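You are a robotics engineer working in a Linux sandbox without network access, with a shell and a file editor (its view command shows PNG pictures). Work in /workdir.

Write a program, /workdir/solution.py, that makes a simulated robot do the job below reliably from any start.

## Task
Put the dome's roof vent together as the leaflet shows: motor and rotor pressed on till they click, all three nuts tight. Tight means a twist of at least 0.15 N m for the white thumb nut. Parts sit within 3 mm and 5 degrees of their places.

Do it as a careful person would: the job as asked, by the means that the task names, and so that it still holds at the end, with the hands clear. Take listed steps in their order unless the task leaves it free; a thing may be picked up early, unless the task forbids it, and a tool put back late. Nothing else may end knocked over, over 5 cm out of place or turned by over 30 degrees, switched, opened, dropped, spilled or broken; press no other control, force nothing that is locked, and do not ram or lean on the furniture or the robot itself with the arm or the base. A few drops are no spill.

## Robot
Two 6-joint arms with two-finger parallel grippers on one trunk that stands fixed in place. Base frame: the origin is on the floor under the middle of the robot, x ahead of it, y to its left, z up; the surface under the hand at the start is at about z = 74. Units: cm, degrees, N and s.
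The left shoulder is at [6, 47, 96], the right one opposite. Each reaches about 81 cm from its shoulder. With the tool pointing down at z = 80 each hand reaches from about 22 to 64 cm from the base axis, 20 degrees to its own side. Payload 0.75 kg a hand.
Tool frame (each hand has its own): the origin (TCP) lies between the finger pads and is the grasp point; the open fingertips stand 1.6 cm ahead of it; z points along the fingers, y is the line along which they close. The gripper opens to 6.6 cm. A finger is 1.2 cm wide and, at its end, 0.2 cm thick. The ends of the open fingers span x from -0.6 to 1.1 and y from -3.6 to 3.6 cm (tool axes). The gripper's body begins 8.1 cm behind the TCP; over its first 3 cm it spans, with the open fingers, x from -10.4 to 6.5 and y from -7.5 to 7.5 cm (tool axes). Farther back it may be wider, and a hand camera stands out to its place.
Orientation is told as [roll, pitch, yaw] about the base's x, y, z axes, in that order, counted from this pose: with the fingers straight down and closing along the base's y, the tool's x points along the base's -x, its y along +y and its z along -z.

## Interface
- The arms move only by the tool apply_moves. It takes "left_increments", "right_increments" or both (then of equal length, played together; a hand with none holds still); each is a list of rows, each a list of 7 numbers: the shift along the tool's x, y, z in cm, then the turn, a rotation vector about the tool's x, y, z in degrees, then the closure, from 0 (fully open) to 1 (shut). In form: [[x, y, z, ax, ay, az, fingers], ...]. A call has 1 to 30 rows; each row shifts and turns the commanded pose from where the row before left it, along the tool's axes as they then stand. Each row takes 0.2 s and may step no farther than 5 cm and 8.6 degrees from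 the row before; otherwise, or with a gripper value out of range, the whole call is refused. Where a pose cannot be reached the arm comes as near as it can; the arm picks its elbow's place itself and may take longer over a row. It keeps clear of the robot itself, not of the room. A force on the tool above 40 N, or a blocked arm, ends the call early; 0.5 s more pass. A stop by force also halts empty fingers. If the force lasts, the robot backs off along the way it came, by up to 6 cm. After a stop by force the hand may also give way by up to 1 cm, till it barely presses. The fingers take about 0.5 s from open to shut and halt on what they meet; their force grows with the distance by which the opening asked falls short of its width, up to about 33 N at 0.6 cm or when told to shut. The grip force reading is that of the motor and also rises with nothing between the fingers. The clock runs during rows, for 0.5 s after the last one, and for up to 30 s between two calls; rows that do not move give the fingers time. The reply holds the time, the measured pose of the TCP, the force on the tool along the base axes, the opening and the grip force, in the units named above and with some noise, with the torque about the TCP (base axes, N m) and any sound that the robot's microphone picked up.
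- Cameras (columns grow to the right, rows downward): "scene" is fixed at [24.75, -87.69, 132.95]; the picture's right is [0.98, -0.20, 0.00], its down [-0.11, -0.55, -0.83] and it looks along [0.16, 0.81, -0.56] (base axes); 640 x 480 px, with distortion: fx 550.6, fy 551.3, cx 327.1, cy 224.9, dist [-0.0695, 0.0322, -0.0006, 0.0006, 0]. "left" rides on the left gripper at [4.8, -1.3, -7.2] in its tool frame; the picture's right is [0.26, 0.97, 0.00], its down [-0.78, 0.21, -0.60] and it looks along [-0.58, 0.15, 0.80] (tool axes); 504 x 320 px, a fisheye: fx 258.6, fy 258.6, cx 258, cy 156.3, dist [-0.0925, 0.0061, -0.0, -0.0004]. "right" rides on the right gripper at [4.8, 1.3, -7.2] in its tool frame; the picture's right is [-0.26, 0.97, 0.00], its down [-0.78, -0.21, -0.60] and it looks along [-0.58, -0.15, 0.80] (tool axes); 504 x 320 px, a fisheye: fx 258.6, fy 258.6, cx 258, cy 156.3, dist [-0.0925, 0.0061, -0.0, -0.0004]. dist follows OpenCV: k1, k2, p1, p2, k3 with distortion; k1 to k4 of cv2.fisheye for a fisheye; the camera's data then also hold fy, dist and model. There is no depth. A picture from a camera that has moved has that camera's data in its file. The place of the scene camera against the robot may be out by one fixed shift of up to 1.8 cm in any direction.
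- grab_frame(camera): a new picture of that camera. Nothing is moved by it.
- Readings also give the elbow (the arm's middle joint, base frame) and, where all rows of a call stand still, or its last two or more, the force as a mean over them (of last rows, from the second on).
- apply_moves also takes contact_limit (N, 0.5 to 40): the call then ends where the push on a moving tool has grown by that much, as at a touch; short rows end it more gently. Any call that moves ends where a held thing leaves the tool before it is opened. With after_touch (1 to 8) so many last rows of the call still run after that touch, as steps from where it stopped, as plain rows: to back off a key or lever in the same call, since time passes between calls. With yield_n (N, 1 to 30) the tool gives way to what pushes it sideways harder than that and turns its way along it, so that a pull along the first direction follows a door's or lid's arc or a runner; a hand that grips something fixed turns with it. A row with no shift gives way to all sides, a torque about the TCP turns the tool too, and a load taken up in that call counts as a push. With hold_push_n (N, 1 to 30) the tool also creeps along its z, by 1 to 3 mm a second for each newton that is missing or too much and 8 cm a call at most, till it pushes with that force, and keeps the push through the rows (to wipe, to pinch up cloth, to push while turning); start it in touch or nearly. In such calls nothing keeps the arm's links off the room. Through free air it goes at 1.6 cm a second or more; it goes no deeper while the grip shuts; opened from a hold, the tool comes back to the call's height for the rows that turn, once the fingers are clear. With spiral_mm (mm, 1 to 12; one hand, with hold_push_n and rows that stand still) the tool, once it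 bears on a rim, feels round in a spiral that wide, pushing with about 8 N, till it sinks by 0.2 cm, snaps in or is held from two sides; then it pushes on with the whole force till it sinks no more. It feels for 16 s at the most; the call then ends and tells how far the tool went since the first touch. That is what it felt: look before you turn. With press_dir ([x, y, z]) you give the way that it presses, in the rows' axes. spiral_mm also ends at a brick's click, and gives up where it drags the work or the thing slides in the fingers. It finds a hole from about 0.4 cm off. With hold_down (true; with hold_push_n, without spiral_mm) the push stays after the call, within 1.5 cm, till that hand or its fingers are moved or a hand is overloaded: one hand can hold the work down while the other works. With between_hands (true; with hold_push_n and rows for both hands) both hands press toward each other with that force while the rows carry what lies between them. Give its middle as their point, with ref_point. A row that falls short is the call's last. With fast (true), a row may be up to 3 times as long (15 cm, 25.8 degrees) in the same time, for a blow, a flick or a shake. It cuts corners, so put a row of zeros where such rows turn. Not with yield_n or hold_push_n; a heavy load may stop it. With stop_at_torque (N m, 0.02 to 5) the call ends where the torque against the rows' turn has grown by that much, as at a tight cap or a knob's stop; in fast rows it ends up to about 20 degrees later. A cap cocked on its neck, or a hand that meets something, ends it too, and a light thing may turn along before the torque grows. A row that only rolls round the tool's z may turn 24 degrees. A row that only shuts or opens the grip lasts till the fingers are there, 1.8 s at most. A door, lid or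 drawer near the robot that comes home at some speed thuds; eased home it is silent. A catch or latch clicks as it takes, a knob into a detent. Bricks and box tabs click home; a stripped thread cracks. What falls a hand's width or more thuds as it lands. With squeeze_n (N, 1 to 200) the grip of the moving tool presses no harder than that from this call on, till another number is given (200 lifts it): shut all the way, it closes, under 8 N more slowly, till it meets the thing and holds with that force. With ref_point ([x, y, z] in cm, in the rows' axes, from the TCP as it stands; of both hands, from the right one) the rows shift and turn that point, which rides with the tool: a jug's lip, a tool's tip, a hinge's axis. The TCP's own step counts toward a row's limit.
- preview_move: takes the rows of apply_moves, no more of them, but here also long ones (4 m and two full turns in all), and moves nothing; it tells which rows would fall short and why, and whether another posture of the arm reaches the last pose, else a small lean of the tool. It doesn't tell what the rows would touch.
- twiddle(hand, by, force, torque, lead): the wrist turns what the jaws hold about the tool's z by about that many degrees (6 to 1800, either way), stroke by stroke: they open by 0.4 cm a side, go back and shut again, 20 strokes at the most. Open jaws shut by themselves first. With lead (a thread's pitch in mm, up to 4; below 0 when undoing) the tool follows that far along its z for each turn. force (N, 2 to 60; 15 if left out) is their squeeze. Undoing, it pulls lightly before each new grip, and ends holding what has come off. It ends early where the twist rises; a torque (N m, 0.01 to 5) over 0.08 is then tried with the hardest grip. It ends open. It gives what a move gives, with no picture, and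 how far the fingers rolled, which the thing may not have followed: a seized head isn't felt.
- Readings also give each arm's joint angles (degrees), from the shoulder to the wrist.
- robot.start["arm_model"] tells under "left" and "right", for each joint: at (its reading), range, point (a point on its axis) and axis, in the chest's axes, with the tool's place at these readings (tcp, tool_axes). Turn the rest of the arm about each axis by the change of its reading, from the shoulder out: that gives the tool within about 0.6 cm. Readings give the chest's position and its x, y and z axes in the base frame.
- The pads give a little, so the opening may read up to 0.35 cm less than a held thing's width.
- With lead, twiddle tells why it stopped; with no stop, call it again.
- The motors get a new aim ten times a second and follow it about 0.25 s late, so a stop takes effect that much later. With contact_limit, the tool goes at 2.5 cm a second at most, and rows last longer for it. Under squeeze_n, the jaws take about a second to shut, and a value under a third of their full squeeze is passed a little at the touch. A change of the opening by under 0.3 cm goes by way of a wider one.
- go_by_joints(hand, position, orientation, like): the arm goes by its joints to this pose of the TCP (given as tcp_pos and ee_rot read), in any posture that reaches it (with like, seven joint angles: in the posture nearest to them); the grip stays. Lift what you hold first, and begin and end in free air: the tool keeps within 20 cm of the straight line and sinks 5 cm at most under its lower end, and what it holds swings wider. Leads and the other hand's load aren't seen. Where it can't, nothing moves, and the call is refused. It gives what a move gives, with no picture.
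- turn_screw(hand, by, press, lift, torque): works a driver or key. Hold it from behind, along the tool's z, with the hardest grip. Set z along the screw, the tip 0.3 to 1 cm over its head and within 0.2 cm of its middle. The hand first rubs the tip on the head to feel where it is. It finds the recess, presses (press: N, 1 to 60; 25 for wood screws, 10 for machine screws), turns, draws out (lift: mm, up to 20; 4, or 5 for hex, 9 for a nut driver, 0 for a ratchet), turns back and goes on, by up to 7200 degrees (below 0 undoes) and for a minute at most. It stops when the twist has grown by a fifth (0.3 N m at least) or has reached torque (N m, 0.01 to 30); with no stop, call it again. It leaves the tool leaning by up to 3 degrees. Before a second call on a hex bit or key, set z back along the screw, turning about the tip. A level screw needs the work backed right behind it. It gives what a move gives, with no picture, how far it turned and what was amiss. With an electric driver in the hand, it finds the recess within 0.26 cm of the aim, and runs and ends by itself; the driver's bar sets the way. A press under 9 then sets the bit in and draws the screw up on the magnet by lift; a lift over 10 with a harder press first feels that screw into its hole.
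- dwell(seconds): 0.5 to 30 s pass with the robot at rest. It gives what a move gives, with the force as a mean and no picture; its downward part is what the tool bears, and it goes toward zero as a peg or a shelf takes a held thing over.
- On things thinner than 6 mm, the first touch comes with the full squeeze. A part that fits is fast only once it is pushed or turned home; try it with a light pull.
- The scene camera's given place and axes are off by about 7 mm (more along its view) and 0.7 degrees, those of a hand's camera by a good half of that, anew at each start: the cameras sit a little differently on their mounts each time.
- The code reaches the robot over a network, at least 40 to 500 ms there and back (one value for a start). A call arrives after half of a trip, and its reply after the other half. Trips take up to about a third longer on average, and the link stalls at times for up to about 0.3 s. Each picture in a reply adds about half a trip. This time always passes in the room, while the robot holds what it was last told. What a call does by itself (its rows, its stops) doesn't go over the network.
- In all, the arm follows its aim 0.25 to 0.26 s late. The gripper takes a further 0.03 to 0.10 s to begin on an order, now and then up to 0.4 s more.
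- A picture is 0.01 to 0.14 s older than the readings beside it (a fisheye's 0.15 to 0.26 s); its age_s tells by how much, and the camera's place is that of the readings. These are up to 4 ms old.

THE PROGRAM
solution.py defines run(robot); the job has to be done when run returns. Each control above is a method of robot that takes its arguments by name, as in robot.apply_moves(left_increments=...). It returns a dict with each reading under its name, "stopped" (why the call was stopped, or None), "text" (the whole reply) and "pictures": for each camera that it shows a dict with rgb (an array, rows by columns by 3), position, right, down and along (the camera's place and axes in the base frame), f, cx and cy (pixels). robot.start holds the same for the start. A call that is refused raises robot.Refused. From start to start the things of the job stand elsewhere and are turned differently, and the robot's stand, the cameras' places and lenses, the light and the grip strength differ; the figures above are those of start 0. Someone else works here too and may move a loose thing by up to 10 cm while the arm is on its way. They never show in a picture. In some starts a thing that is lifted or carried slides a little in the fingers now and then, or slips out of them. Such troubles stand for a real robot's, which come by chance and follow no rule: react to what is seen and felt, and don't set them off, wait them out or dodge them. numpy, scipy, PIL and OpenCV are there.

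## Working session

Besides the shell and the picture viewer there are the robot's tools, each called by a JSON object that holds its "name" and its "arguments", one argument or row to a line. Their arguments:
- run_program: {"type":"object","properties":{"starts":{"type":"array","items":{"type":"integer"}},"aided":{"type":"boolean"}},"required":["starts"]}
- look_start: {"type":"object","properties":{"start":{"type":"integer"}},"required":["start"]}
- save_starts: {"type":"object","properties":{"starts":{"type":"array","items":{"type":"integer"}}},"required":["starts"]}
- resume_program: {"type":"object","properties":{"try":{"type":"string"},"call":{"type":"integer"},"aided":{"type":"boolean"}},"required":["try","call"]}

Start 0 reads:
t: 0.0
left_tcp_pos: [35.33, 1.8, 95.55]
left_ee_rot: [0.7, 0.5, -0.1]
left_ft_force: [0.7, 0.0, 0.1]
left_torque: [0.05, 0.0, 0.01]
left_width: 6.6
left_gripper_force: 0.1
left_joint angles: [57.0, 41.1, 0.0, 47.2, 0.1, 92.6, 56.9]
left_elbow: [19.21, 26.7, 114.7]
right_tcp_pos: [37.25, -31.14, 104.66]
right_ee_rot: [-0.4, 0.6, 0.1]
right_ft_force: [-0.2, -0.7, -0.5]
right_torque: [0.0, -0.03, -0.02]
right_width: 6.6
right_gripper_force: 0.1
right_joint angles: [26.9, -1.2, 0.0, 94.0, -0.1, 87.9, 26.8]
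right_elbow: [10.81, -44.58, 126.12]
chest position: [-0.01, 0.02, 96.0]
chest axes: [[1.0, 0.0, 0.0], [0.0, 1.0, 0.0], [0.0, 0.0, 1.0]]
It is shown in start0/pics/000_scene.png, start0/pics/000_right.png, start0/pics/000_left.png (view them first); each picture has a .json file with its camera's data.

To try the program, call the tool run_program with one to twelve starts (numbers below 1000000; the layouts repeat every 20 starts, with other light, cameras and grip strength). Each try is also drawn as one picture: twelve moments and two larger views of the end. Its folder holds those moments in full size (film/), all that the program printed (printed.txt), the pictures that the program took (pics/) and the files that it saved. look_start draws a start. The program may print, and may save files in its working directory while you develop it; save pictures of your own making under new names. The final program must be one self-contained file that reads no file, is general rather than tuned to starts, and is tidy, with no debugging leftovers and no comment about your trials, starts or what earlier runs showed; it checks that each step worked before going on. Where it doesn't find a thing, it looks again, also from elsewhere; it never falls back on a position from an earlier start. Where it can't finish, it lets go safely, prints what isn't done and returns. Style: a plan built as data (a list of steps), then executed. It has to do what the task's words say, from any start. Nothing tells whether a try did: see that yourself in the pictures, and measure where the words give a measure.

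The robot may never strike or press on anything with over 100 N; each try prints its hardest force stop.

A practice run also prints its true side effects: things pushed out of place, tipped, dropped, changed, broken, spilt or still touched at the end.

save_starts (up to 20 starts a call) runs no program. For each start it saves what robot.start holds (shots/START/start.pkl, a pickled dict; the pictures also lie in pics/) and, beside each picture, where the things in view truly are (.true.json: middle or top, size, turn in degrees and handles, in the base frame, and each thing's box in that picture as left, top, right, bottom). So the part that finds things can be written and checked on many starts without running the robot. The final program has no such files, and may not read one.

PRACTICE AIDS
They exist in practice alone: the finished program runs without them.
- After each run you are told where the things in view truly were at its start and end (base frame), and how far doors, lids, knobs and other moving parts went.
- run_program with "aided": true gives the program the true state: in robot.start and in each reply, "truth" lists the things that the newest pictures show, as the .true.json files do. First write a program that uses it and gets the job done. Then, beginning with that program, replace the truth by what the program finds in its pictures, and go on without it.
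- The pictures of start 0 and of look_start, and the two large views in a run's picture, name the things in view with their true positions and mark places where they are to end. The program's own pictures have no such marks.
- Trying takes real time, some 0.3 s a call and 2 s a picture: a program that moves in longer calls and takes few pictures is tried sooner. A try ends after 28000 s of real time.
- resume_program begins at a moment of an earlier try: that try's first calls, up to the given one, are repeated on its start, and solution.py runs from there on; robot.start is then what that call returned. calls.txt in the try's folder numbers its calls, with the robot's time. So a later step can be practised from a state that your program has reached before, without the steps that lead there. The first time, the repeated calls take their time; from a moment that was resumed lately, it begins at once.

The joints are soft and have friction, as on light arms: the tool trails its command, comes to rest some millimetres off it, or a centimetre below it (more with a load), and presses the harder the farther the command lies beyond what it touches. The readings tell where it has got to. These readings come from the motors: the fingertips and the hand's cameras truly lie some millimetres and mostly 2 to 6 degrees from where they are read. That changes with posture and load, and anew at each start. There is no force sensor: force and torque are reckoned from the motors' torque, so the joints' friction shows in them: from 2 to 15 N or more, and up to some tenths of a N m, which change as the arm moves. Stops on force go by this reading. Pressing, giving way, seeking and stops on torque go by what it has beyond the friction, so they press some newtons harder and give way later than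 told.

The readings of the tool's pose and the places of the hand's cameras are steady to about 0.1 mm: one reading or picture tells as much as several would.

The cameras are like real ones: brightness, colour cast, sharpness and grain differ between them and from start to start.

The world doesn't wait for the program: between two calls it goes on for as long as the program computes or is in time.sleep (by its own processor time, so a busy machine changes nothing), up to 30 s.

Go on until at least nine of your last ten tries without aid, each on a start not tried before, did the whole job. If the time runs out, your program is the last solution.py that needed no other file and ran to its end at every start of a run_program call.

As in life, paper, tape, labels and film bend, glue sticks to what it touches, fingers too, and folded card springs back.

```bash
cd /workdir; ls -laR . | head -50; cat start0/pics/*.json; nproc; free -g; python3 -V
```

```text
.:
total 16
drwxr-xr-x  4 agent agent 4096 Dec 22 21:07 .
drwxr-xr-x 22 root  root  4096 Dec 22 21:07 ..
drwxr-xr-x  2 agent agent 4096 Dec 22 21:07 pics
drwxr-xr-x  3 agent agent 4096 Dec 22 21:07 start0

./pics:
total 8
drwxr-xr-x 2 agent agent 4096 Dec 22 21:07 .
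drwxr-xr-x 4 agent agent 4096 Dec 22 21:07 ..

./start0:
total 12
drwxr-xr-x 3 agent agent 4096 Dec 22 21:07 .
drwxr-xr-x 4 agent agent 4096 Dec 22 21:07 ..
drwxr-xr-x 2 agent agent 4096 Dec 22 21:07 pics

./start0/pics:
total 1000
drwxr-xr-x 2 agent agent   4096 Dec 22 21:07 .
drwxr-xr-x 3 agent agent   4096 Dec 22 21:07 ..
-rw-r--r-- 1 agent agent    269 Jan  1  1970 000_left.json
-rw-r--r-- 1 agent agent 238540 Jan  1  1970 000_left.png
-rw-r--r-- 1 agent agent    273 Jan  1  1970 000_right.json
-rw-r--r-- 1 agent agent 277022 Jan  1  1970 000_right.png
-rw-r--r-- 1 agent agent    274 Jan  1  1970 000_scene.json
-rw-r--r-- 1 agent agent 483243 Jan  1  1970 000_scene.png
{"position": [30.56, 0.55, 102.8], "right": [-0.2558, 0.9667, 0.0147], "down": [0.7818, 0.1979, 0.5914], "along": [0.5688, 0.1628, -0.8063], "f": 258.6, "cx": 258.0, "cy": 156.3, "fy": 258.6, "dist": [-0.0925, 0.0061, -0.0, -0.0004], "model": "fisheye", "age_s": 0.169}{"position": [32.58, -29.82, 111.9], "right": [0.2529, 0.9674, -0.0093], "down": [0.7827, -0.1989, 0.5898], "along": [0.5687, -0.1565, -0.8075], "f": 258.6, "cx": 258.0, "cy": 156.3, "fy": 258.6, "dist": [-0.0925, 0.0061, -0.0, -0.0004], "model": "fisheye", "age_s": 0.201}{"position": [24.75, -87.69, 132.95], "right": [0.9801, -0.1986, 0.0], "down": [-0.111, -0.5478, -0.8292], "along": [0.1647, 0.8127, -0.559], "f": 550.6, "cx": 327.1, "cy": 224.9, "fy": 551.3, "dist": [-0.0695, 0.0322, -0.0006, 0.0006, 0], "model": "radial", "age_s": 0.141}2
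               total        used        free      shared  buff/cache   available
Mem:               3           0           3           0           0           3
Swap:              0           0           0
Python 3.13.15
```

View /workdir/start0/pics/000_scene.png

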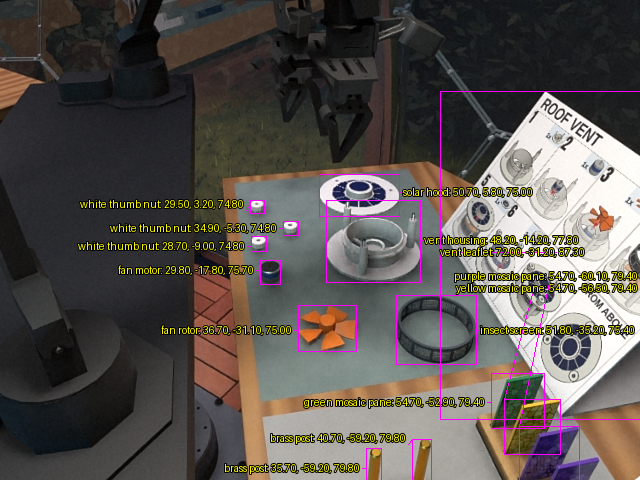

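View /workdir/start0/pics/000_right.png

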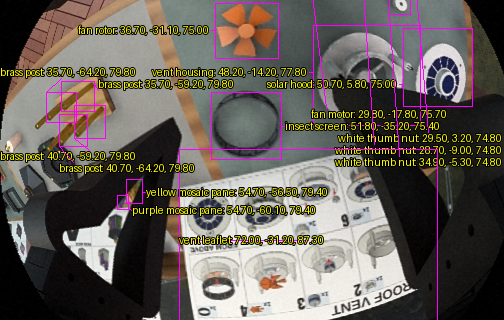

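View /workdir/start0/pics/000_left.png

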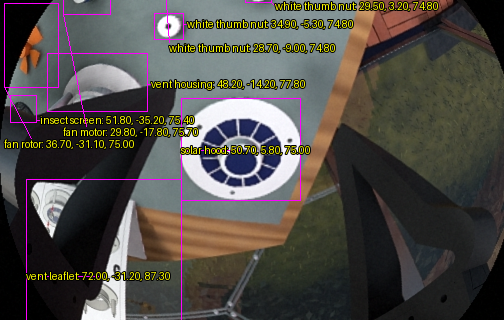

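{"name": "save_starts", "arguments": {
  "starts": [0,1,2,3,4,5,6,7,8,9,10,11,12,13,14,15,16,17,18,19]
}}

```text
shots/0: start.pkl, pics/000_scene.true.json, pics/000_right.true.json, pics/000_left.true.json
shots/1: start.pkl, pics/000_scene.true.json, pics/000_right.true.json, pics/000_left.true.json
shots/2: start.pkl, pics/000_scene.true.json, pics/000_right.true.json, pics/000_left.true.json
shots/3: start.pkl, pics/000_scene.true.json, pics/000_right.true.json, pics/000_left.true.json
shots/4: start.pkl, pics/000_scene.true.json, pics/000_right.true.json, pics/000_left.true.json
shots/5: start.pkl, pics/000_scene.true.json, pics/000_right.true.json, pics/000_left.true.json
shots/6: start.pkl, pics/000_scene.true.json, pics/000_right.true.json, pics/000_left.true.json
shots/7: start.pkl, pics/000_scene.true.json, pics/000_right.true.json, pics/000_left.true.json
shots/8: start.pkl, pics/000_scene.true.json, pics/000_right.true.json, pics/000_left.true.json
shots/9: start.pkl, pics/000_scene.true.json, pics/000_right.true.json, pics/000_left.true.json
shots/10: start.pkl, pics/000_scene.true.json, pics/000_right.true.json, pics/000_left.true.json
shots/11: start.pkl, pics/000_scene.true.json, pics/000_right.true.json, pics/000_left.true.json
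shots/12: start.pkl, pics/000_scene.true.json, pics/000_right.true.json, pics/000_left.true.json
shots/13: start.pkl, pics/000_scene.true.json, pics/000_right.true.json, pics/000_left.true.json
shots/14: start.pkl, pics/000_scene.true.json, pics/000_right.true.json, pics/000_left.true.json
shots/15: start.pkl, pics/000_scene.true.json, pics/000_right.true.json, pics/000_left.true.json
shots/16: start.pkl, pics/000_scene.true.json, pics/000_right.true.json, pics/000_left.true.json
shots/17: start.pkl, pics/000_scene.true.json, pics/000_right.true.json, pics/000_left.true.json
shots/18: start.pkl, pics/000_scene.true.json, pics/000_right.true.json, pics/000_left.true.json
shots/19: start.pkl, pics/000_scene.true.json, pics/000_right.true.json, pics/000_left.true.json
```

{"name": "look_start", "arguments": {
  "start": 1
}}

```text
t: 0.0
left_tcp_pos: [35.12, 4.15, 95.62]
left_ee_rot: [0.7, 0.5, -0.1]
left_ft_force: [-0.2, -1.0, 0.3]
left_torque: [0.01, 0.02, -0.01]
left_width: 6.61
left_gripper_force: 0.0
left_joint angles: [55.8, 35.2, 0.0, 57.7, 0.0, 88.0, 55.7]
left_elbow: [18.49, 28.69, 117.1]
right_tcp_pos: [36.49, -34.66, 99.21]
right_ee_rot: [-0.2, 0.4, 0.1]
right_ft_force: [-0.5, 0.0, 0.0]
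right_torque: [-0.03, 0.02, -0.01]
right_width: 6.61
right_gripper_force: 0.2
right_joint angles: [22.1, -3.9, 0.0, 107.7, -0.1, 76.7, 22.0]
right_elbow: [9.59, -45.49, 126.3]
chest position: [-0.0, 0.01, 96.02]
chest axes: [[1.0, 0.0, 0.0], [0.0, 1.0, 0.0], [0.0, 0.0, 1.0]]
pictures: runs/002_start1/pics/000_scene.png, runs/002_start1/pics/000_right.png, runs/002_start1/pics/000_left.png
```

```bash
cd /workdir; cat shots/0/pics/000_scene.true.json; echo; ls shots/0/pics; python3 -c "
import pickle
d=pickle.load(open('shots/0/start.pkl','rb'))
for k,v in d.items():
    if k=='pictures':
        for c,p in v.items(): print(c,{a:(b if a!='rgb' else b.shape) for a,b in p.items()})
    else: print(k,v)
"; pip list 2>/dev/null
```

```text
{"time_s": 0.0, "things": [{"name": "vent housing", "centre": [48.2, -14.2, 77.8], "size": [16.4, 16.4, 7.5], "yaw": -90.0, "tilt": 0, "foot_top_z": [74.0, 81.5], "box": [326, 200, 420, 282]}, {"name": "insect screen", "centre": [51.8, -35.2, 75.4], "size": [11.2, 11.2, 2.8], "yaw": -86.0, "tilt": 0, "foot_top_z": [74.0, 76.8], "box": [396, 295, 476, 364]}, {"name": "solar hood", "centre": [50.7, 5.8, 75.0], "size": [16.4, 16.2, 2.0], "yaw": -90.0, "tilt": 0, "foot_top_z": [74.0, 76.0], "box": [319, 174, 399, 216]}, {"name": "fan motor", "centre": [29.8, -17.8, 75.7], "size": [3.2, 3.2, 3.5], "yaw": -105.0, "tilt": 0, "foot_top_z": [74.0, 77.5], "box": [260, 260, 280, 284]}, {"name": "fan rotor", "centre": [36.7, -31.1, 75.0], "size": [8.3, 8.8, 2.0], "yaw": -90.0, "tilt": 0, "foot_top_z": [74.0, 76.0], "box": [298, 305, 356, 351]}, {"name": "white thumb nut", "centre": [29.5, 3.2, 74.8], "size": [2.5, 2.5, 1.7], "yaw": -123.0, "tilt": 0, "foot_top_z": [74.0, 75.7], "box": [250, 200, 264, 213]}, {"name": "white thumb nut", "centre": [28.7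, -9.0, 74.8], "size": [2.5, 2.5, 1.7], "yaw": -67.0, "tilt": 0, "foot_top_z": [74.0, 75.7], "box": [251, 236, 266, 251]}, {"name": "white thumb nut", "centre": [34.9, -5.3, 74.8], "size": [2.5, 2.5, 1.7], "yaw": -82.0, "tilt": 0, "foot_top_z": [74.0, 75.7], "box": [283, 221, 298, 235]}, {"name": "brass post", "centre": [35.7, -59.2, 79.8], "size": [1.1, 1.1, 10.3], "yaw": -90.0, "tilt": 0, "foot_top_z": [74.7, 85.0], "box": [366, 448, 381, 487]}, {"name": "brass post", "centre": [40.7, -59.2, 79.8], "size": [1.1, 1.1, 10.3], "yaw": -90.0, "tilt": 0, "foot_top_z": [74.7, 85.0], "box": [412, 439, 431, 486]}, {"name": "green mosaic pane", "centre": [54.7, -52.9, 79.4], "size": [4.4, 0.4, 10.0], "yaw": 0.0, "tilt": 2, "foot_top_z": [74.4, 84.4], "box": [491, 373, 544, 428]}, {"name": "yellow mosaic pane", "centre": [54.7, -56.5, 79.4], "size": [4.4, 0.4, 10.0], "yaw": 0.0, "tilt": 2, "foot_top_z": [74.4, 84.4], "box": [504, 399, 560, 454]}, {"name": "vent leaflet", "centre": [72.0, -31.2, 87.3], "size": [42.0, 19.3, 26.5], "yaw": -90.0, "tilt": 0, "foot_top_z": [74.0, 100.5], "box": [440, 91, 673, 419]}, {"name": "brass post", "centre": [35.7, -64.2, 79.8], "size": [1.1, 1.1, 10.3], "yaw": -90.0, "tilt": 0, "foot_top_z": [74.7, 85.0]}, {"name": "brass post", "centre": [40.7, -64.2, 79.8], "size": [1.1, 1.1, 10.3], "yaw": -90.0, "tilt": 0, "foot_top_z": [74.7, 85.0]}, {"name": "purple mosaic pane", "centre": [54.7, -60.1, 79.4], "size": [4.4, 0.4, 10.0], "yaw": 0.0, "tilt": 2, "foot_top_z": [74.4, 84.4], "box": [519, 426, 579, 483]}]}
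000_left.json
000_left.png
000_left.true.json
000_right.json
000_right.png
000_right.true.json
000_scene.json
000_scene.png
000_scene.true.json
stopped None
text t: 0.0
left_tcp_pos: [35.33, 1.8, 95.55]
left_ee_rot: [0.7, 0.5, -0.1]
left_ft_force: [0.7, 0.0, 0.1]
left_torque: [0.05, 0.0, 0.01]
left_width: 6.6
left_gripper_force: 0.1
left_joint angles: [57.0, 41.1, 0.0, 47.2, 0.1, 92.6, 56.9]
left_elbow: [19.21, 26.7, 114.7]
right_tcp_pos: [37.25, -31.14, 104.66]
right_ee_rot: [-0.4, 0.6, 0.1]
right_ft_force: [-0.2, -0.7, -0.5]
right_torque: [0.0, -0.03, -0.02]
right_width: 6.6
right_gripper_force: 0.1
right_joint angles: [26.9, -1.2, 0.0, 94.0, -0.1, 87.9, 26.8]
right_elbow: [10.81, -44.58, 126.12]
chest position: [-0.01, 0.02, 96.0]
chest axes: [[1.0, 0.0, 0.0], [0.0, 1.0, 0.0], [0.0, 0.0, 1.0]]
t 0.0
left_tcp_pos [35.33, 1.8, 95.55]
left_ee_rot [0.7, 0.5, -0.1]
left_ft_force [0.7, 0.0, 0.1]
left_torque [0.05, 0.0, 0.01]
left_width 6.6
left_gripper_force 0.1
left_joint angles [57.0, 41.1, 0.0, 47.2, 0.1, 92.6, 56.9]
left_elbow [19.21, 26.7, 114.7]
right_tcp_pos [37.25, -31.14, 104.66]
right_ee_rot [-0.4, 0.6, 0.1]
right_ft_force [-0.2, -0.7, -0.5]
right_torque [0.0, -0.03, -0.02]
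right_width 6.6
right_gripper_force 0.1
right_joint angles [26.9, -1.2, 0.0, 94.0, -0.1, 87.9, 26.8]
right_elbow [10.81, -44.58, 126.12]
chest position [-0.01, 0.02, 96.0]
chest axes [[1.0, 0.0, 0.0], [0.0, 1.0, 0.0], [0.0, 0.0, 1.0]]
scene {'position': array([ 24.75, -87.69, 132.95]), 'right': array([ 0.9801, -0.1986,  0.    ]), 'down': array([-0.111 , -0.5478, -0.8292]), 'along': array([ 0.1647,  0.8127, -0.559 ]), 'f': 550.6, 'cx': 327.1, 'cy': 224.9, 'fy': 551.3, 'dist': array([-0.0695,  0.0322, -0.0006,  0.0006,  0.    ]), 'model': 'radial', 'age_s': 0.141, 'rgb': (480, 640, 3)}
right {'position': array([ 32.58, -29.82, 111.9 ]), 'right': array([ 0.2529,  0.9674, -0.0093]), 'down': array([ 0.7827, -0.1989,  0.5898]), 'along': array([ 0.5687, -0.1565, -0.8075]), 'f': 258.6, 'cx': 258.0, 'cy': 156.3, 'fy': 258.6, 'dist': array([-0.0925,  0.0061, -0.    , -0.0004]), 'model': 'fisheye', 'age_s': 0.201, 'rgb': (320, 504, 3)}
left {'position': array([ 30.56,   0.55, 102.8 ]), 'right': array([-0.2558,  0.9667,  0.0147]), 'down': array([0.7818, 0.1979, 0.5914]), 'along': array([ 0.5688,  0.1628, -0.8063]), 'f': 258.6, 'cx': 258.0, 'cy': 156.3, 'fy': 258.6, 'dist': array([-0.0925,  0.0061, -0.    , -0.0004]), 'model': 'fisheye', 'age_s': 0.169, 'rgb': (320, 504, 3)}
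arm_model {'left': {'at': [57.0, 41.13, 0.0, 47.25, 0.09, 92.55, 56.89], 'range': [[-175.0, 175.0], [-104.0, 70.0], [0.0, 0.0], [2.0, 178.0], [-175.0, 175.0], [-105.0, 126.0], [-175.0, 175.0]], 'point': [[6.0, 47.0, -4.8], [6.0, 47.0, 0.0], [6.0, 47.0, 0.0], [19.19, 26.69, 18.68], [30.08, 9.92, 19.25], [35.53, 1.54, 19.53], [35.42, 1.67, 9.06]], 'axis': [[0.0, 0.0, -1.0], [0.8386, 0.5447, 0.0], [0.0, 0.0, 0.0], [0.8386, 0.5447, 0.0], [-0.5445, 0.8383, -0.0283], [0.8387, 0.5446, -0.0016], [0.0102, -0.0127, 0.9999]], 'slides': [False, False, False, False, False, False, False], 'tcp': [35.33, 1.79, -0.44], 'tool_axes': [[-1.0, 0.001, 0.0094], [0.0011, 0.9999, 0.0127], [-0.0094, 0.0127, -0.9999]]}, 'right': {'at': [26.93, -1.17, 0.0, 94.0, -0.05, 87.89, 26.78], 'range': [[-175.0, 175.0], [-104.0, 70.0], [0.0, 0.0], [2.0, 178.0], [-175.0, 175.0], [-105.0, 126.0], [-175.0, 175.0]], 'point': [[6.0, -47.0, -4.81], [6.0, -47.0, 0.0], [6.0, -47.0, 0.0], [10.76, -44.58, 30.12], [28.57, -35.53, 29.13], [37.48, -31.01, 28.63], [37.36, -31.08, 18.16]], 'axis': [[0.0, 0.0, 1.0], [-0.4529, 0.8915, 0.0], [0.0, 0.0, 0.0], [-0.4529, 0.8915, 0.0], [0.8905, 0.4524, -0.0494], [-0.453, 0.8915, -0.001], [-0.0108, -0.0066, -0.9999]], 'slides': [False, False, False, False, False, False, False], 'tcp': [37.27, -31.14, 8.66], 'tool_axes': [[-0.9999, -0.0019, 0.0101], [-0.002, 1.0, -0.0066], [-0.01, -0.0066, -0.9999]]}}
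```

View /workdir/runs/002_start1/pics/000_scene.png

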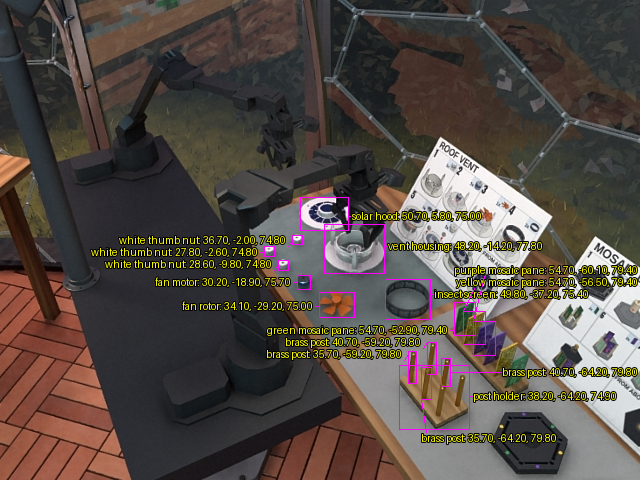

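```bash
cd /workdir; cat > tab.py <<'E'
import json,pickle,numpy as np
from PIL import Image
ims=[]
for s in range(20):
    d=pickle.load(open(f'shots/{s}/start.pkl','rb'))
    T={}
    for c in ('scene','left','right'):
        for t in json.load(open(f'shots/{s}/pics/000_{c}.true.json'))['things']:
            T[(t['name'],tuple(t['centre']))]=t
    p=d['pictures']['scene']
    print(s,'cam',p['position'],p['along'],p['f'],'L',d['left_tcp_pos'],'R',d['right_tcp_pos'],d['chest position'], d['pictures']['left']['f'],d['arm_model']['left']['point'][1])
    for k,t in sorted(T.items()):
        if any(w in k[0] for w in ('vent','insect','solar','fan','nut')): print('    ',t['name'],t['centre'],t['size'],t['yaw'],t['tilt'])
    ims.append(p['rgb'])
for k in range(0,20,4):
    Image.fromarray(np.vstack([np.hstack(ims[k:k+2]),np.hstack(ims[k+2:k+4])])).save(f'pics/sc{k}.png')
E
python3 tab.py
```

```text
0 cam [ 24.75 -87.69 132.95] [ 0.1647  0.8127 -0.559 ] 550.6 L [35.33, 1.8, 95.55] R [37.25, -31.14, 104.66] [-0.01, 0.02, 96.0] 258.6 [6.0, 47.0, 0.0]
     fan motor [29.8, -17.8, 75.7] [3.2, 3.2, 3.5] -105.0 0
     fan rotor [36.7, -31.1, 75.0] [8.3, 8.8, 2.0] -90.0 0
     insect screen [51.8, -35.2, 75.4] [11.2, 11.2, 2.8] -86.0 0
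     solar hood [50.7, 5.8, 75.0] [16.4, 16.2, 2.0] -90.0 0
     vent housing [48.2, -14.2, 77.8] [16.4, 16.4, 7.5] -90.0 0
     vent leaflet [72.0, -31.2, 87.3] [42.0, 19.3, 26.5] -90.0 0
     white thumb nut [28.7, -9.0, 74.8] [2.5, 2.5, 1.7] -67.0 0
     white thumb nut [29.5, 3.2, 74.8] [2.5, 2.5, 1.7] -123.0 0
     white thumb nut [34.9, -5.3, 74.8] [2.5, 2.5, 1.7] -82.0 0
1 cam [ -21.63 -126.78  187.03] [ 0.3844  0.6976 -0.6047] 628.0 L [35.12, 4.15, 95.62] R [36.49, -34.66, 99.21] [-0.0, 0.01, 96.02] 258.6 [6.0, 47.0, 0.0]
     fan motor [30.2, -18.9, 75.7] [3.2, 3.2, 3.5] -105.0 0
     fan rotor [34.1, -29.2, 75.0] [8.3, 8.8, 2.0] -83.0 0
     insect screen [49.8, -37.2, 75.4] [11.2, 11.2, 2.8] -58.0 0
     solar hood [50.7, 5.8, 75.0] [16.4, 16.2, 2.0] -90.0 0
     vent housing [48.2, -14.2, 77.8] [16.4, 16.4, 7.5] -90.0 0
     white thumb nut [27.8, -2.6, 74.8] [2.5, 2.5, 1.7] -61.0 0
     white thumb nut [28.6, -9.8, 74.8] [2.5, 2.5, 1.7] -63.0 0
     white thumb nut [36.7, -2.0, 74.8] [2.5, 2.5, 1.7] -111.0 0
2 cam [ 26.19 -73.19 149.88] [ 0.2182  0.6583 -0.7204] 590.0 L [34.83, 6.13, 99.8] R [33.89, -24.48, 102.88] [-0.01, -0.01, 96.0] 258.6 [6.0, 47.0, 0.0]
     fan motor [28.5, -20.3, 75.7] [3.2, 3.2, 3.5] -94.0 0
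     fan rotor [39.4, -36.2, 75.0] [8.3, 8.8, 2.0] -76.0 0
     insect screen [52.7, -32.2, 75.4] [11.2, 11.2, 2.8] -90.0 0
     solar hood [50.7, 5.8, 75.0] [16.4, 16.2, 2.0] -90.0 0
     vent housing [47.8, -12.7, 77.8] [16.4, 16.4, 7.5] -93.0 0
     vent leaflet [72.0, -31.2, 87.3] [42.0, 19.3, 26.5] -90.0 0
     white thumb nut [30.3, 2.8, 74.8] [2.5, 2.5, 1.7] -95.0 0
     white thumb nut [31.7, -6.0, 74.8] [2.5, 2.5, 1.7] -105.0 0
     white thumb nut [35.6, 9.3, 74.8] [2.5, 2.5, 1.7] -68.0 0
3 cam [ 11.28 -95.09 174.66] [ 0.2158  0.6517 -0.7271] 628.0 L [35.16, 4.05, 95.61] R [35.89, -28.3, 108.87] [-0.0, -0.0, 96.0] 258.6 [6.0, 47.0, 0.0]
     fan motor [28.9, -12.6, 75.7] [3.2, 3.2, 3.5] -125.0 0
     fan rotor [35.0, -31.6, 75.0] [8.3, 8.8, 2.0] -82.0 0
     insect screen [49.8, -35.3, 75.4] [11.2, 11.2, 2.8] -97.0 0
     solar hood [50.7, 5.8, 75.0] [16.4, 16.2, 2.0] -90.0 0
     vent housing [48.2, -14.2, 77.8] [16.4, 16.4, 7.5] -90.0 0
     vent leaflet [72.0, -31.2, 87.3] [42.0, 19.3, 26.5] -90.0 0
     white thumb nut [28.3, -0.9, 74.8] [2.5, 2.5, 1.7] -76.0 0
     white thumb nut [33.3, 9.0, 74.8] [2.5, 2.5, 1.7] -103.0 0
     white thumb nut [35.1, -1.1, 74.8] [2.5, 2.5, 1.7] -124.0 0
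4 cam [  8.82 -77.29 137.56] [ 0.423   0.6738 -0.6058] 611.3 L [28.44, 5.84, 104.23] R [31.89, -27.06, 108.66] [0.01, 0.02, 96.01] 258.6 [6.0, 47.0, 0.0]
     fan motor [28.0, -18.3, 75.7] [3.2, 3.2, 3.5] -65.0 0
     fan rotor [34.7, -35.8, 75.0] [8.3, 8.8, 2.0] -119.0 0
     insect screen [52.7, -33.6, 75.4] [11.2, 11.2, 2.8] -91.0 0
     solar hood [50.7, 5.8, 75.0] [16.4, 16.2, 2.0] -90.0 0
     vent housing [48.2, -14.2, 77.8] [16.4, 16.4, 7.5] -90.0 0
     white thumb nut [31.4, -5.7, 74.8] [2.5, 2.5, 1.7] -67.0 0
     white thumb nut [32.0, 1.0, 74.8] [2.5, 2.5, 1.7] -80.0 0
     white thumb nut [39.8, -1.0, 74.8] [2.5, 2.5, 1.7] -95.0 0
5 cam [ 13.83 -65.09 150.9 ] [ 0.3158  0.5731 -0.7562] 522.8 L [34.78, 6.52, 101.36] R [35.74, -21.76, 106.98] [-0.0, -0.0, 96.0] 258.6 [6.0, 47.0, 0.0]
     fan motor [32.5, -20.8, 75.7] [3.2, 3.2, 3.5] -87.0 0
     fan rotor [36.7, -31.1, 75.0] [8.3, 8.8, 2.0] -90.0 0
     insect screen [49.5, -37.4, 75.4] [11.2, 11.2, 2.8] -85.0 0
     solar hood [50.7, 5.8, 75.0] [16.4, 16.2, 2.0] -90.0 0
     vent housing [48.2, -14.2, 77.8] [16.4, 16.4, 7.5] -90.0 0
     vent leaflet [72.0, -31.2, 87.3] [42.0, 19.3, 26.5] -90.0 0
     white thumb nut [33.9, 1.8, 74.8] [2.5, 2.5, 1.7] -63.0 0
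     white thumb nut [34.9, 10.4, 74.8] [2.5, 2.5, 1.7] -89.0 0
     white thumb nut [36.0, -4.2, 74.8] [2.5, 2.5, 1.7] -86.0 0
6 cam [ -22.07 -136.81  171.11] [ 0.3874  0.7618 -0.5191] 628.0 L [35.27, 2.69, 95.57] R [46.6, -36.03, 100.65] [-0.0, -0.01, 95.99] 258.6 [6.0, 47.0, 0.0]
     fan motor [32.5, -20.1, 75.7] [3.2, 3.2, 3.5] -115.0 0
     fan rotor [34.2, -33.6, 75.0] [8.3, 8.8, 2.0] -87.0 0
     insect screen [52.5, -34.7, 75.4] [11.2, 11.2, 2.8] -96.0 0
     solar hood [50.7, 5.8, 75.0] [16.4, 16.2, 2.0] -90.0 0
     vent housing [47.9, -13.3, 77.8] [16.4, 16.4, 7.5] -91.0 0
     vent leaflet [72.0, -31.2, 87.3] [42.0, 19.3, 26.5] -90.0 0
     white thumb nut [28.9, -16.0, 74.8] [2.5, 2.5, 1.7] -94.0 0
     white thumb nut [32.0, 1.5, 74.8] [2.5, 2.5, 1.7] -118.0 0
     white thumb nut [36.2, 9.0, 74.8] [2.5, 2.5, 1.7] -73.0 0
7 cam [ 22.67 -84.31 132.63] [ 0.2173  0.8108 -0.5435] 543.0 L [35.22, 3.3, 95.62] R [38.4, -30.08, 98.35] [0.01, -0.0, 96.0] 258.6 [6.0, 47.0, 0.0]
     fan motor [28.9, -11.8, 75.7] [3.2, 3.2, 3.5] -88.0 0
     fan rotor [35.0, -28.8, 75.0] [8.3, 8.8, 2.0] -82.0 0
     insect screen [52.5, -35.7, 75.4] [11.2, 11.2, 2.8] -91.0 0
     solar hood [50.7, 5.8, 75.0] [16.4, 16.2, 2.0] -90.0 0
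     vent housing [48.2, -14.2, 77.8] [16.4, 16.4, 7.5] -90.0 0
     vent leaflet [72.0, -31.2, 87.3] [42.0, 19.3, 26.5] -90.0 0
     white thumb nut [30.4, 0.0, 74.8] [2.5, 2.5, 1.7] -90.0 0
     white thumb nut [35.0, 8.1, 74.8] [2.5, 2.5, 1.7] -96.0 0
     white thumb nut [37.0, -1.9, 74.8] [2.5, 2.5, 1.7] -81.0 0
8 cam [  3.62 -32.44 202.23] [ 0.276   0.1111 -0.9547] 628.0 L [28.67, 4.27, 104.95] R [46.38, -33.66, 100.4] [0.01, 0.0, 96.0] 258.6 [6.0, 47.0, 0.0]
     fan motor [28.2, -17.8, 75.7] [3.2, 3.2, 3.5] -121.0 0
     fan rotor [34.0, -28.4, 75.0] [8.3, 8.8, 2.0] -79.0 0
     insect screen [50.3, -36.7, 75.4] [11.2, 11.2, 2.8] -94.0 0
     solar hood [50.7, 5.8, 75.0] [16.4, 16.2, 2.0] -90.0 0
     vent housing [47.9, -13.0, 77.8] [16.4, 16.4, 7.5] -86.0 0
     vent leaflet [72.0, -31.2, 87.3] [42.0, 19.3, 26.5] -90.0 0
     white thumb nut [28.6, -6.3, 74.8] [2.5, 2.5, 1.7] -116.0 0
     white thumb nut [31.2, 1.3, 74.8] [2.5, 2.5, 1.7] -75.0 0
     white thumb nut [37.3, 13.5, 74.8] [2.5, 2.5, 1.7] -113.0 0
9 cam [ 21.94 -74.12 146.79] [ 0.2689  0.6642 -0.6975] 575.5 L [35.29, 2.41, 97.59] R [34.9, -22.98, 104.42] [0.0, -0.02, 96.0] 258.6 [6.0, 47.0, 0.0]
     fan motor [32.3, -21.3, 75.7] [3.2, 3.2, 3.5] -112.0 0
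     fan rotor [37.7, -36.7, 75.0] [8.3, 8.8, 2.0] -100.0 0
     insect screen [52.6, -33.4, 75.4] [11.2, 11.2, 2.8] -84.0 0
     solar hood [50.7, 5.8, 75.0] [16.4, 16.2, 2.0] -90.0 0
     vent housing [48.2, -14.2, 77.8] [16.4, 16.4, 7.5] -90.0 0
     vent leaflet [72.0, -31.2, 87.3] [42.0, 19.3, 26.5] -90.0 0
     white thumb nut [28.4, -12.2, 74.8] [2.5, 2.5, 1.7] -85.0 0
     white thumb nut [32.9, 0.6, 74.8] [2.5, 2.5, 1.7] -68.0 0
     white thumb nut [36.8, 11.3, 74.8] [2.5, 2.5, 1.7] -59.0 0
10 cam [  5.86 -99.73 164.19] [ 0.3531  0.6895 -0.6324] 628.0 L [28.08, 7.2, 105.7] R [42.8, -37.72, 103.16] [-0.01, 0.01, 96.0] 258.6 [6.0, 47.0, 0.0]
     fan motor [30.0, -20.4, 75.7] [3.2, 3.2, 3.5] -117.0 0
     fan rotor [35.2, -30.3, 75.0] [8.3, 8.8, 2.0] -114.0 0
     insect screen [52.6, -35.5, 75.4] [11.2, 11.2, 2.8] -77.0 0
     solar hood [50.7, 5.8, 75.0] [16.4, 16.2, 2.0] -90.0 0
     vent housing [47.7, -12.8, 77.8] [16.4, 16.4, 7.5] -88.0 0
     vent leaflet [72.0, -31.2, 87.3] [42.0, 19.3, 26.5] -90.0 0
     white thumb nut [29.6, 6.0, 74.8] [2.5, 2.5, 1.7] -89.0 0
     white thumb nut [31.7, -6.9, 74.8] [2.5, 2.5, 1.7] -71.0 0
     white thumb nut [34.3, 0.5, 74.8] [2.5, 2.5, 1.7] -82.0 0
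11 cam [ 13.07 -78.57 138.76] [ 0.3397  0.6831 -0.6465] 578.7 L [28.89, 2.67, 104.33] R [40.0, -32.7, 104.13] [-0.01, 0.02, 96.0] 258.6 [6.0, 47.0, 0.0]
     fan motor [29.4, -21.7, 75.7] [3.2, 3.2, 3.5] -56.0 0
     fan rotor [34.0, -30.4, 75.0] [8.3, 8.8, 2.0] -87.0 0
     insect screen [50.4, -36.2, 75.4] [11.2, 11.2, 2.8] -82.0 0
     solar hood [50.7, 5.8, 75.0] [16.4, 16.2, 2.0] -90.0 0
     vent housing [49.2, -13.1, 77.8] [16.4, 16.4, 7.5] -90.0 0
     vent leaflet [72.0, -31.2, 87.3] [42.0, 19.3, 26.5] -90.0 0
     white thumb nut [28.4, 0.5, 74.8] [2.5, 2.5, 1.7] -92.0 0
     white thumb nut [32.7, 9.7, 74.8] [2.5, 2.5, 1.7] -98.0 0
     white thumb nut [38.4, -2.9, 74.8] [2.5, 2.5, 1.7] -113.0 0
12 cam [  9.9  -73.12 141.98] [ 0.4135  0.5983 -0.6864] 628.0 L [35.31, 1.81, 95.58] R [41.65, -37.54, 106.4] [0.01, -0.01, 95.99] 258.6 [6.0, 47.0, 0.0]
     fan motor [32.6, -20.0, 75.7] [3.2, 3.2, 3.5] -110.0 0
     fan rotor [35.9, -35.1, 75.0] [8.3, 8.8, 2.0] -113.0 0
     insect screen [50.5, -33.8, 75.4] [11.2, 11.2, 2.8] -67.0 0
     solar hood [50.7, 5.8, 75.0] [16.4, 16.2, 2.0] -90.0 0
     vent housing [48.2, -14.1, 77.8] [16.4, 16.4, 7.5] -90.0 0
     vent leaflet [72.0, -31.2, 87.3] [42.0, 19.3, 26.5] -90.0 0
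     white thumb nut [29.4, -5.9, 74.8] [2.5, 2.5, 1.7] -128.0 0
     white thumb nut [33.8, 0.9, 74.8] [2.5, 2.5, 1.7] -124.0 0
     white thumb nut [33.8, 8.9, 74.8] [2.5, 2.5, 1.7] -106.0 0
13 cam [ 15.03 -15.31 170.52] [ 0.2192 -0.0431 -0.9747] 453.4 L [35.27, 3.19, 95.65] R [38.56, -23.5, 101.26] [-0.01, -0.0, 95.99] 258.6 [6.0, 47.0, 0.0]
     fan motor [30.3, -18.9, 75.7] [3.2, 3.2, 3.5] -52.0 0
     fan rotor [35.1, -30.9, 75.0] [8.3, 8.8, 2.0] -106.0 0
     insect screen [51.2, -33.7, 75.4] [11.2, 11.2, 2.8] -85.0 0
     solar hood [50.7, 5.8, 75.0] [16.4, 16.2, 2.0] -90.0 0
     vent housing [48.3, -13.6, 77.8] [16.4, 16.4, 7.5] -81.0 0
     vent leaflet [72.0, -31.2, 87.3] [42.0, 19.3, 26.5] -90.0 0
     white thumb nut [29.9, 8.5, 74.8] [2.5, 2.5, 1.7] -111.0 0
     white thumb nut [30.4, 0.4, 74.8] [2.5, 2.5, 1.7] -81.0 0
     white thumb nut [30.8, -8.9, 74.8] [2.5, 2.5, 1.7] -106.0 0
14 cam [ 12.41 -82.43 131.88] [ 0.3322  0.7847 -0.5234] 518.0 L [35.05, 4.82, 95.68] R [46.14, -28.86, 98.22] [-0.0, -0.0, 95.98] 258.6 [6.0, 47.0, 0.0]
     fan motor [29.5, -11.5, 75.7] [3.2, 3.2, 3.5] -65.0 0
     fan rotor [35.7, -31.8, 75.0] [8.3, 8.8, 2.0] -97.0 0
     insect screen [53.2, -34.1, 75.4] [11.2, 11.2, 2.8] -89.0 0
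     solar hood [50.7, 5.8, 75.0] [16.4, 16.2, 2.0] -90.0 0
     vent housing [48.2, -14.2, 77.8] [16.4, 16.4, 7.5] -90.0 0
     vent leaflet [72.0, -31.2, 87.3] [42.0, 19.3, 26.5] -90.0 0
     white thumb nut [30.3, 3.6, 74.8] [2.5, 2.5, 1.7] -110.0 0
     white thumb nut [30.9, 10.2, 74.8] [2.5, 2.5, 1.7] -59.0 0
     white thumb nut [35.6, -2.0, 74.8] [2.5, 2.5, 1.7] -77.0 0
15 cam [  14.42 -111.86  154.06] [ 0.2357  0.7962 -0.5572] 628.0 L [35.29, 2.85, 95.65] R [43.42, -38.84, 107.54] [0.02, -0.01, 95.98] 258.6 [6.0, 47.0, 0.0]
     fan motor [28.9, -17.8, 75.7] [3.2, 3.2, 3.5] -101.0 0
     fan rotor [36.1, -29.7, 75.0] [8.3, 8.8, 2.0] -118.0 0
     insect screen [52.4, -35.4, 75.4] [11.2, 11.2, 2.8] -89.0 0
     solar hood [50.7, 5.8, 75.0] [16.4, 16.2, 2.0] -90.0 0
     vent housing [48.2, -14.2, 77.8] [16.4, 16.4, 7.5] -90.0 0
     vent leaflet [72.0, -31.2, 87.3] [42.0, 19.3, 26.5] -90.0 0
     white thumb nut [29.6, -2.4, 74.8] [2.5, 2.5, 1.7] -94.0 0
     white thumb nut [31.7, 8.9, 74.8] [2.5, 2.5, 1.7] -71.0 0
     white thumb nut [37.2, -2.0, 74.8] [2.5, 2.5, 1.7] -69.0 0
16 cam [ 17.01 -78.72 139.4 ] [ 0.3032  0.725  -0.6184] 567.9 L [35.11, 4.51, 95.64] R [37.13, -28.42, 107.33] [-0.01, -0.0, 95.99] 258.6 [6.0, 47.0, 0.0]
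     fan motor [28.9, -18.7, 75.7] [3.2, 3.2, 3.5] -60.0 0
     fan rotor [34.3, -30.5, 75.0] [8.3, 8.8, 2.0] -97.0 0
     insect screen [51.1, -34.4, 75.4] [11.2, 11.2, 2.8] -67.0 0
     solar hood [50.7, 5.8, 75.0] [16.4, 16.2, 2.0] -90.0 0
     vent housing [48.2, -14.2, 77.8] [16.4, 16.4, 7.5] -90.0 0
     vent leaflet [72.0, -31.2, 87.3] [42.0, 19.3, 26.5] -90.0 0
     white thumb nut [29.4, -2.6, 74.8] [2.5, 2.5, 1.7] -85.0 0
     white thumb nut [31.6, 2.5, 74.8] [2.5, 2.5, 1.7] -85.0 0
     white thumb nut [36.3, -2.8, 74.8] [2.5, 2.5, 1.7] -103.0 0
17 cam [  11.1  -113.98  149.95] [ 0.2716  0.813  -0.515 ] 628.0 L [28.75, 4.09, 107.1] R [40.34, -31.2, 107.07] [0.01, 0.0, 96.01] 258.6 [6.0, 47.0, 0.0]
     fan motor [31.9, -22.0, 75.7] [3.2, 3.2, 3.5] -71.0 0
     fan rotor [36.7, -31.1, 75.0] [8.3, 8.8, 2.0] -90.0 0
     insect screen [52.7, -34.8, 75.4] [11.2, 11.2, 2.8] -86.0 0
     solar hood [51.7, 5.3, 75.0] [16.4, 16.2, 2.0] -93.0 0
     vent housing [48.2, -14.2, 77.8] [16.4, 16.4, 7.5] -90.0 0
     vent leaflet [72.0, -31.2, 87.3] [42.0, 19.3, 26.5] -90.0 0
     white thumb nut [28.3, -1.5, 74.8] [2.5, 2.5, 1.7] -64.0 0
     white thumb nut [32.1, 10.5, 74.8] [2.5, 2.5, 1.7] -69.0 0
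     white thumb nut [33.9, -4.9, 74.8] [2.5, 2.5, 1.7] -96.0 0
18 cam [ 27.77 -83.11 137.09] [ 0.1499  0.7901 -0.5944] 564.0 L [35.04, 4.82, 95.66] R [35.71, -27.73, 101.43] [-0.02, 0.0, 96.01] 258.6 [6.0, 47.0, 0.0]
     fan motor [29.6, -17.3, 75.7] [3.2, 3.2, 3.5] -70.0 0
     fan rotor [35.3, -30.0, 75.0] [8.3, 8.8, 2.0] -103.0 0
     insect screen [51.7, -37.2, 75.4] [11.2, 11.2, 2.8] -76.0 0
     solar hood [50.7, 5.8, 75.0] [16.4, 16.2, 2.0] -90.0 0
     vent housing [47.2, -14.0, 77.8] [16.4, 16.4, 7.5] -69.0 0
     vent leaflet [72.0, -31.2, 87.3] [42.0, 19.3, 26.5] -90.0 0
     white thumb nut [29.8, 0.9, 74.8] [2.5, 2.5, 1.7] -91.0 0
     white thumb nut [33.9, -2.7, 74.8] [2.5, 2.5, 1.7] -60.0 0
     white thumb nut [37.3, 13.1, 74.8] [2.5, 2.5, 1.7] -90.0 0
19 cam [ 14.14 -67.08 149.72] [ 0.312   0.5808 -0.7519] 534.8 L [34.92, 5.75, 98.21] R [37.72, -23.82, 102.3] [0.0, -0.0, 95.99] 258.6 [6.0, 47.0, 0.0]
     fan motor [31.4, -22.5, 75.7] [3.2, 3.2, 3.5] -57.0 0
     fan rotor [34.1, -33.0, 75.0] [8.3, 8.8, 2.0] -104.0 0
     insect screen [51.9, -34.4, 75.4] [11.2, 11.2, 2.8] -73.0 0
     solar hood [50.5, 5.4, 75.0] [16.4, 16.2, 2.0] -89.0 0
     vent housing [48.2, -14.2, 77.8] [16.4, 16.4, 7.5] -90.0 0
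     vent leaflet [72.0, -31.2, 87.3] [42.0, 19.3, 26.5] -90.0 0
     white thumb nut [28.3, -9.7, 74.8] [2.5, 2.5, 1.7] -57.0 0
     white thumb nut [34.7, 0.2, 74.8] [2.5, 2.5, 1.7] -91.0 0
     white thumb nut [34.8, 8.5, 74.8] [2.5, 2.5, 1.7] -92.0 0
```

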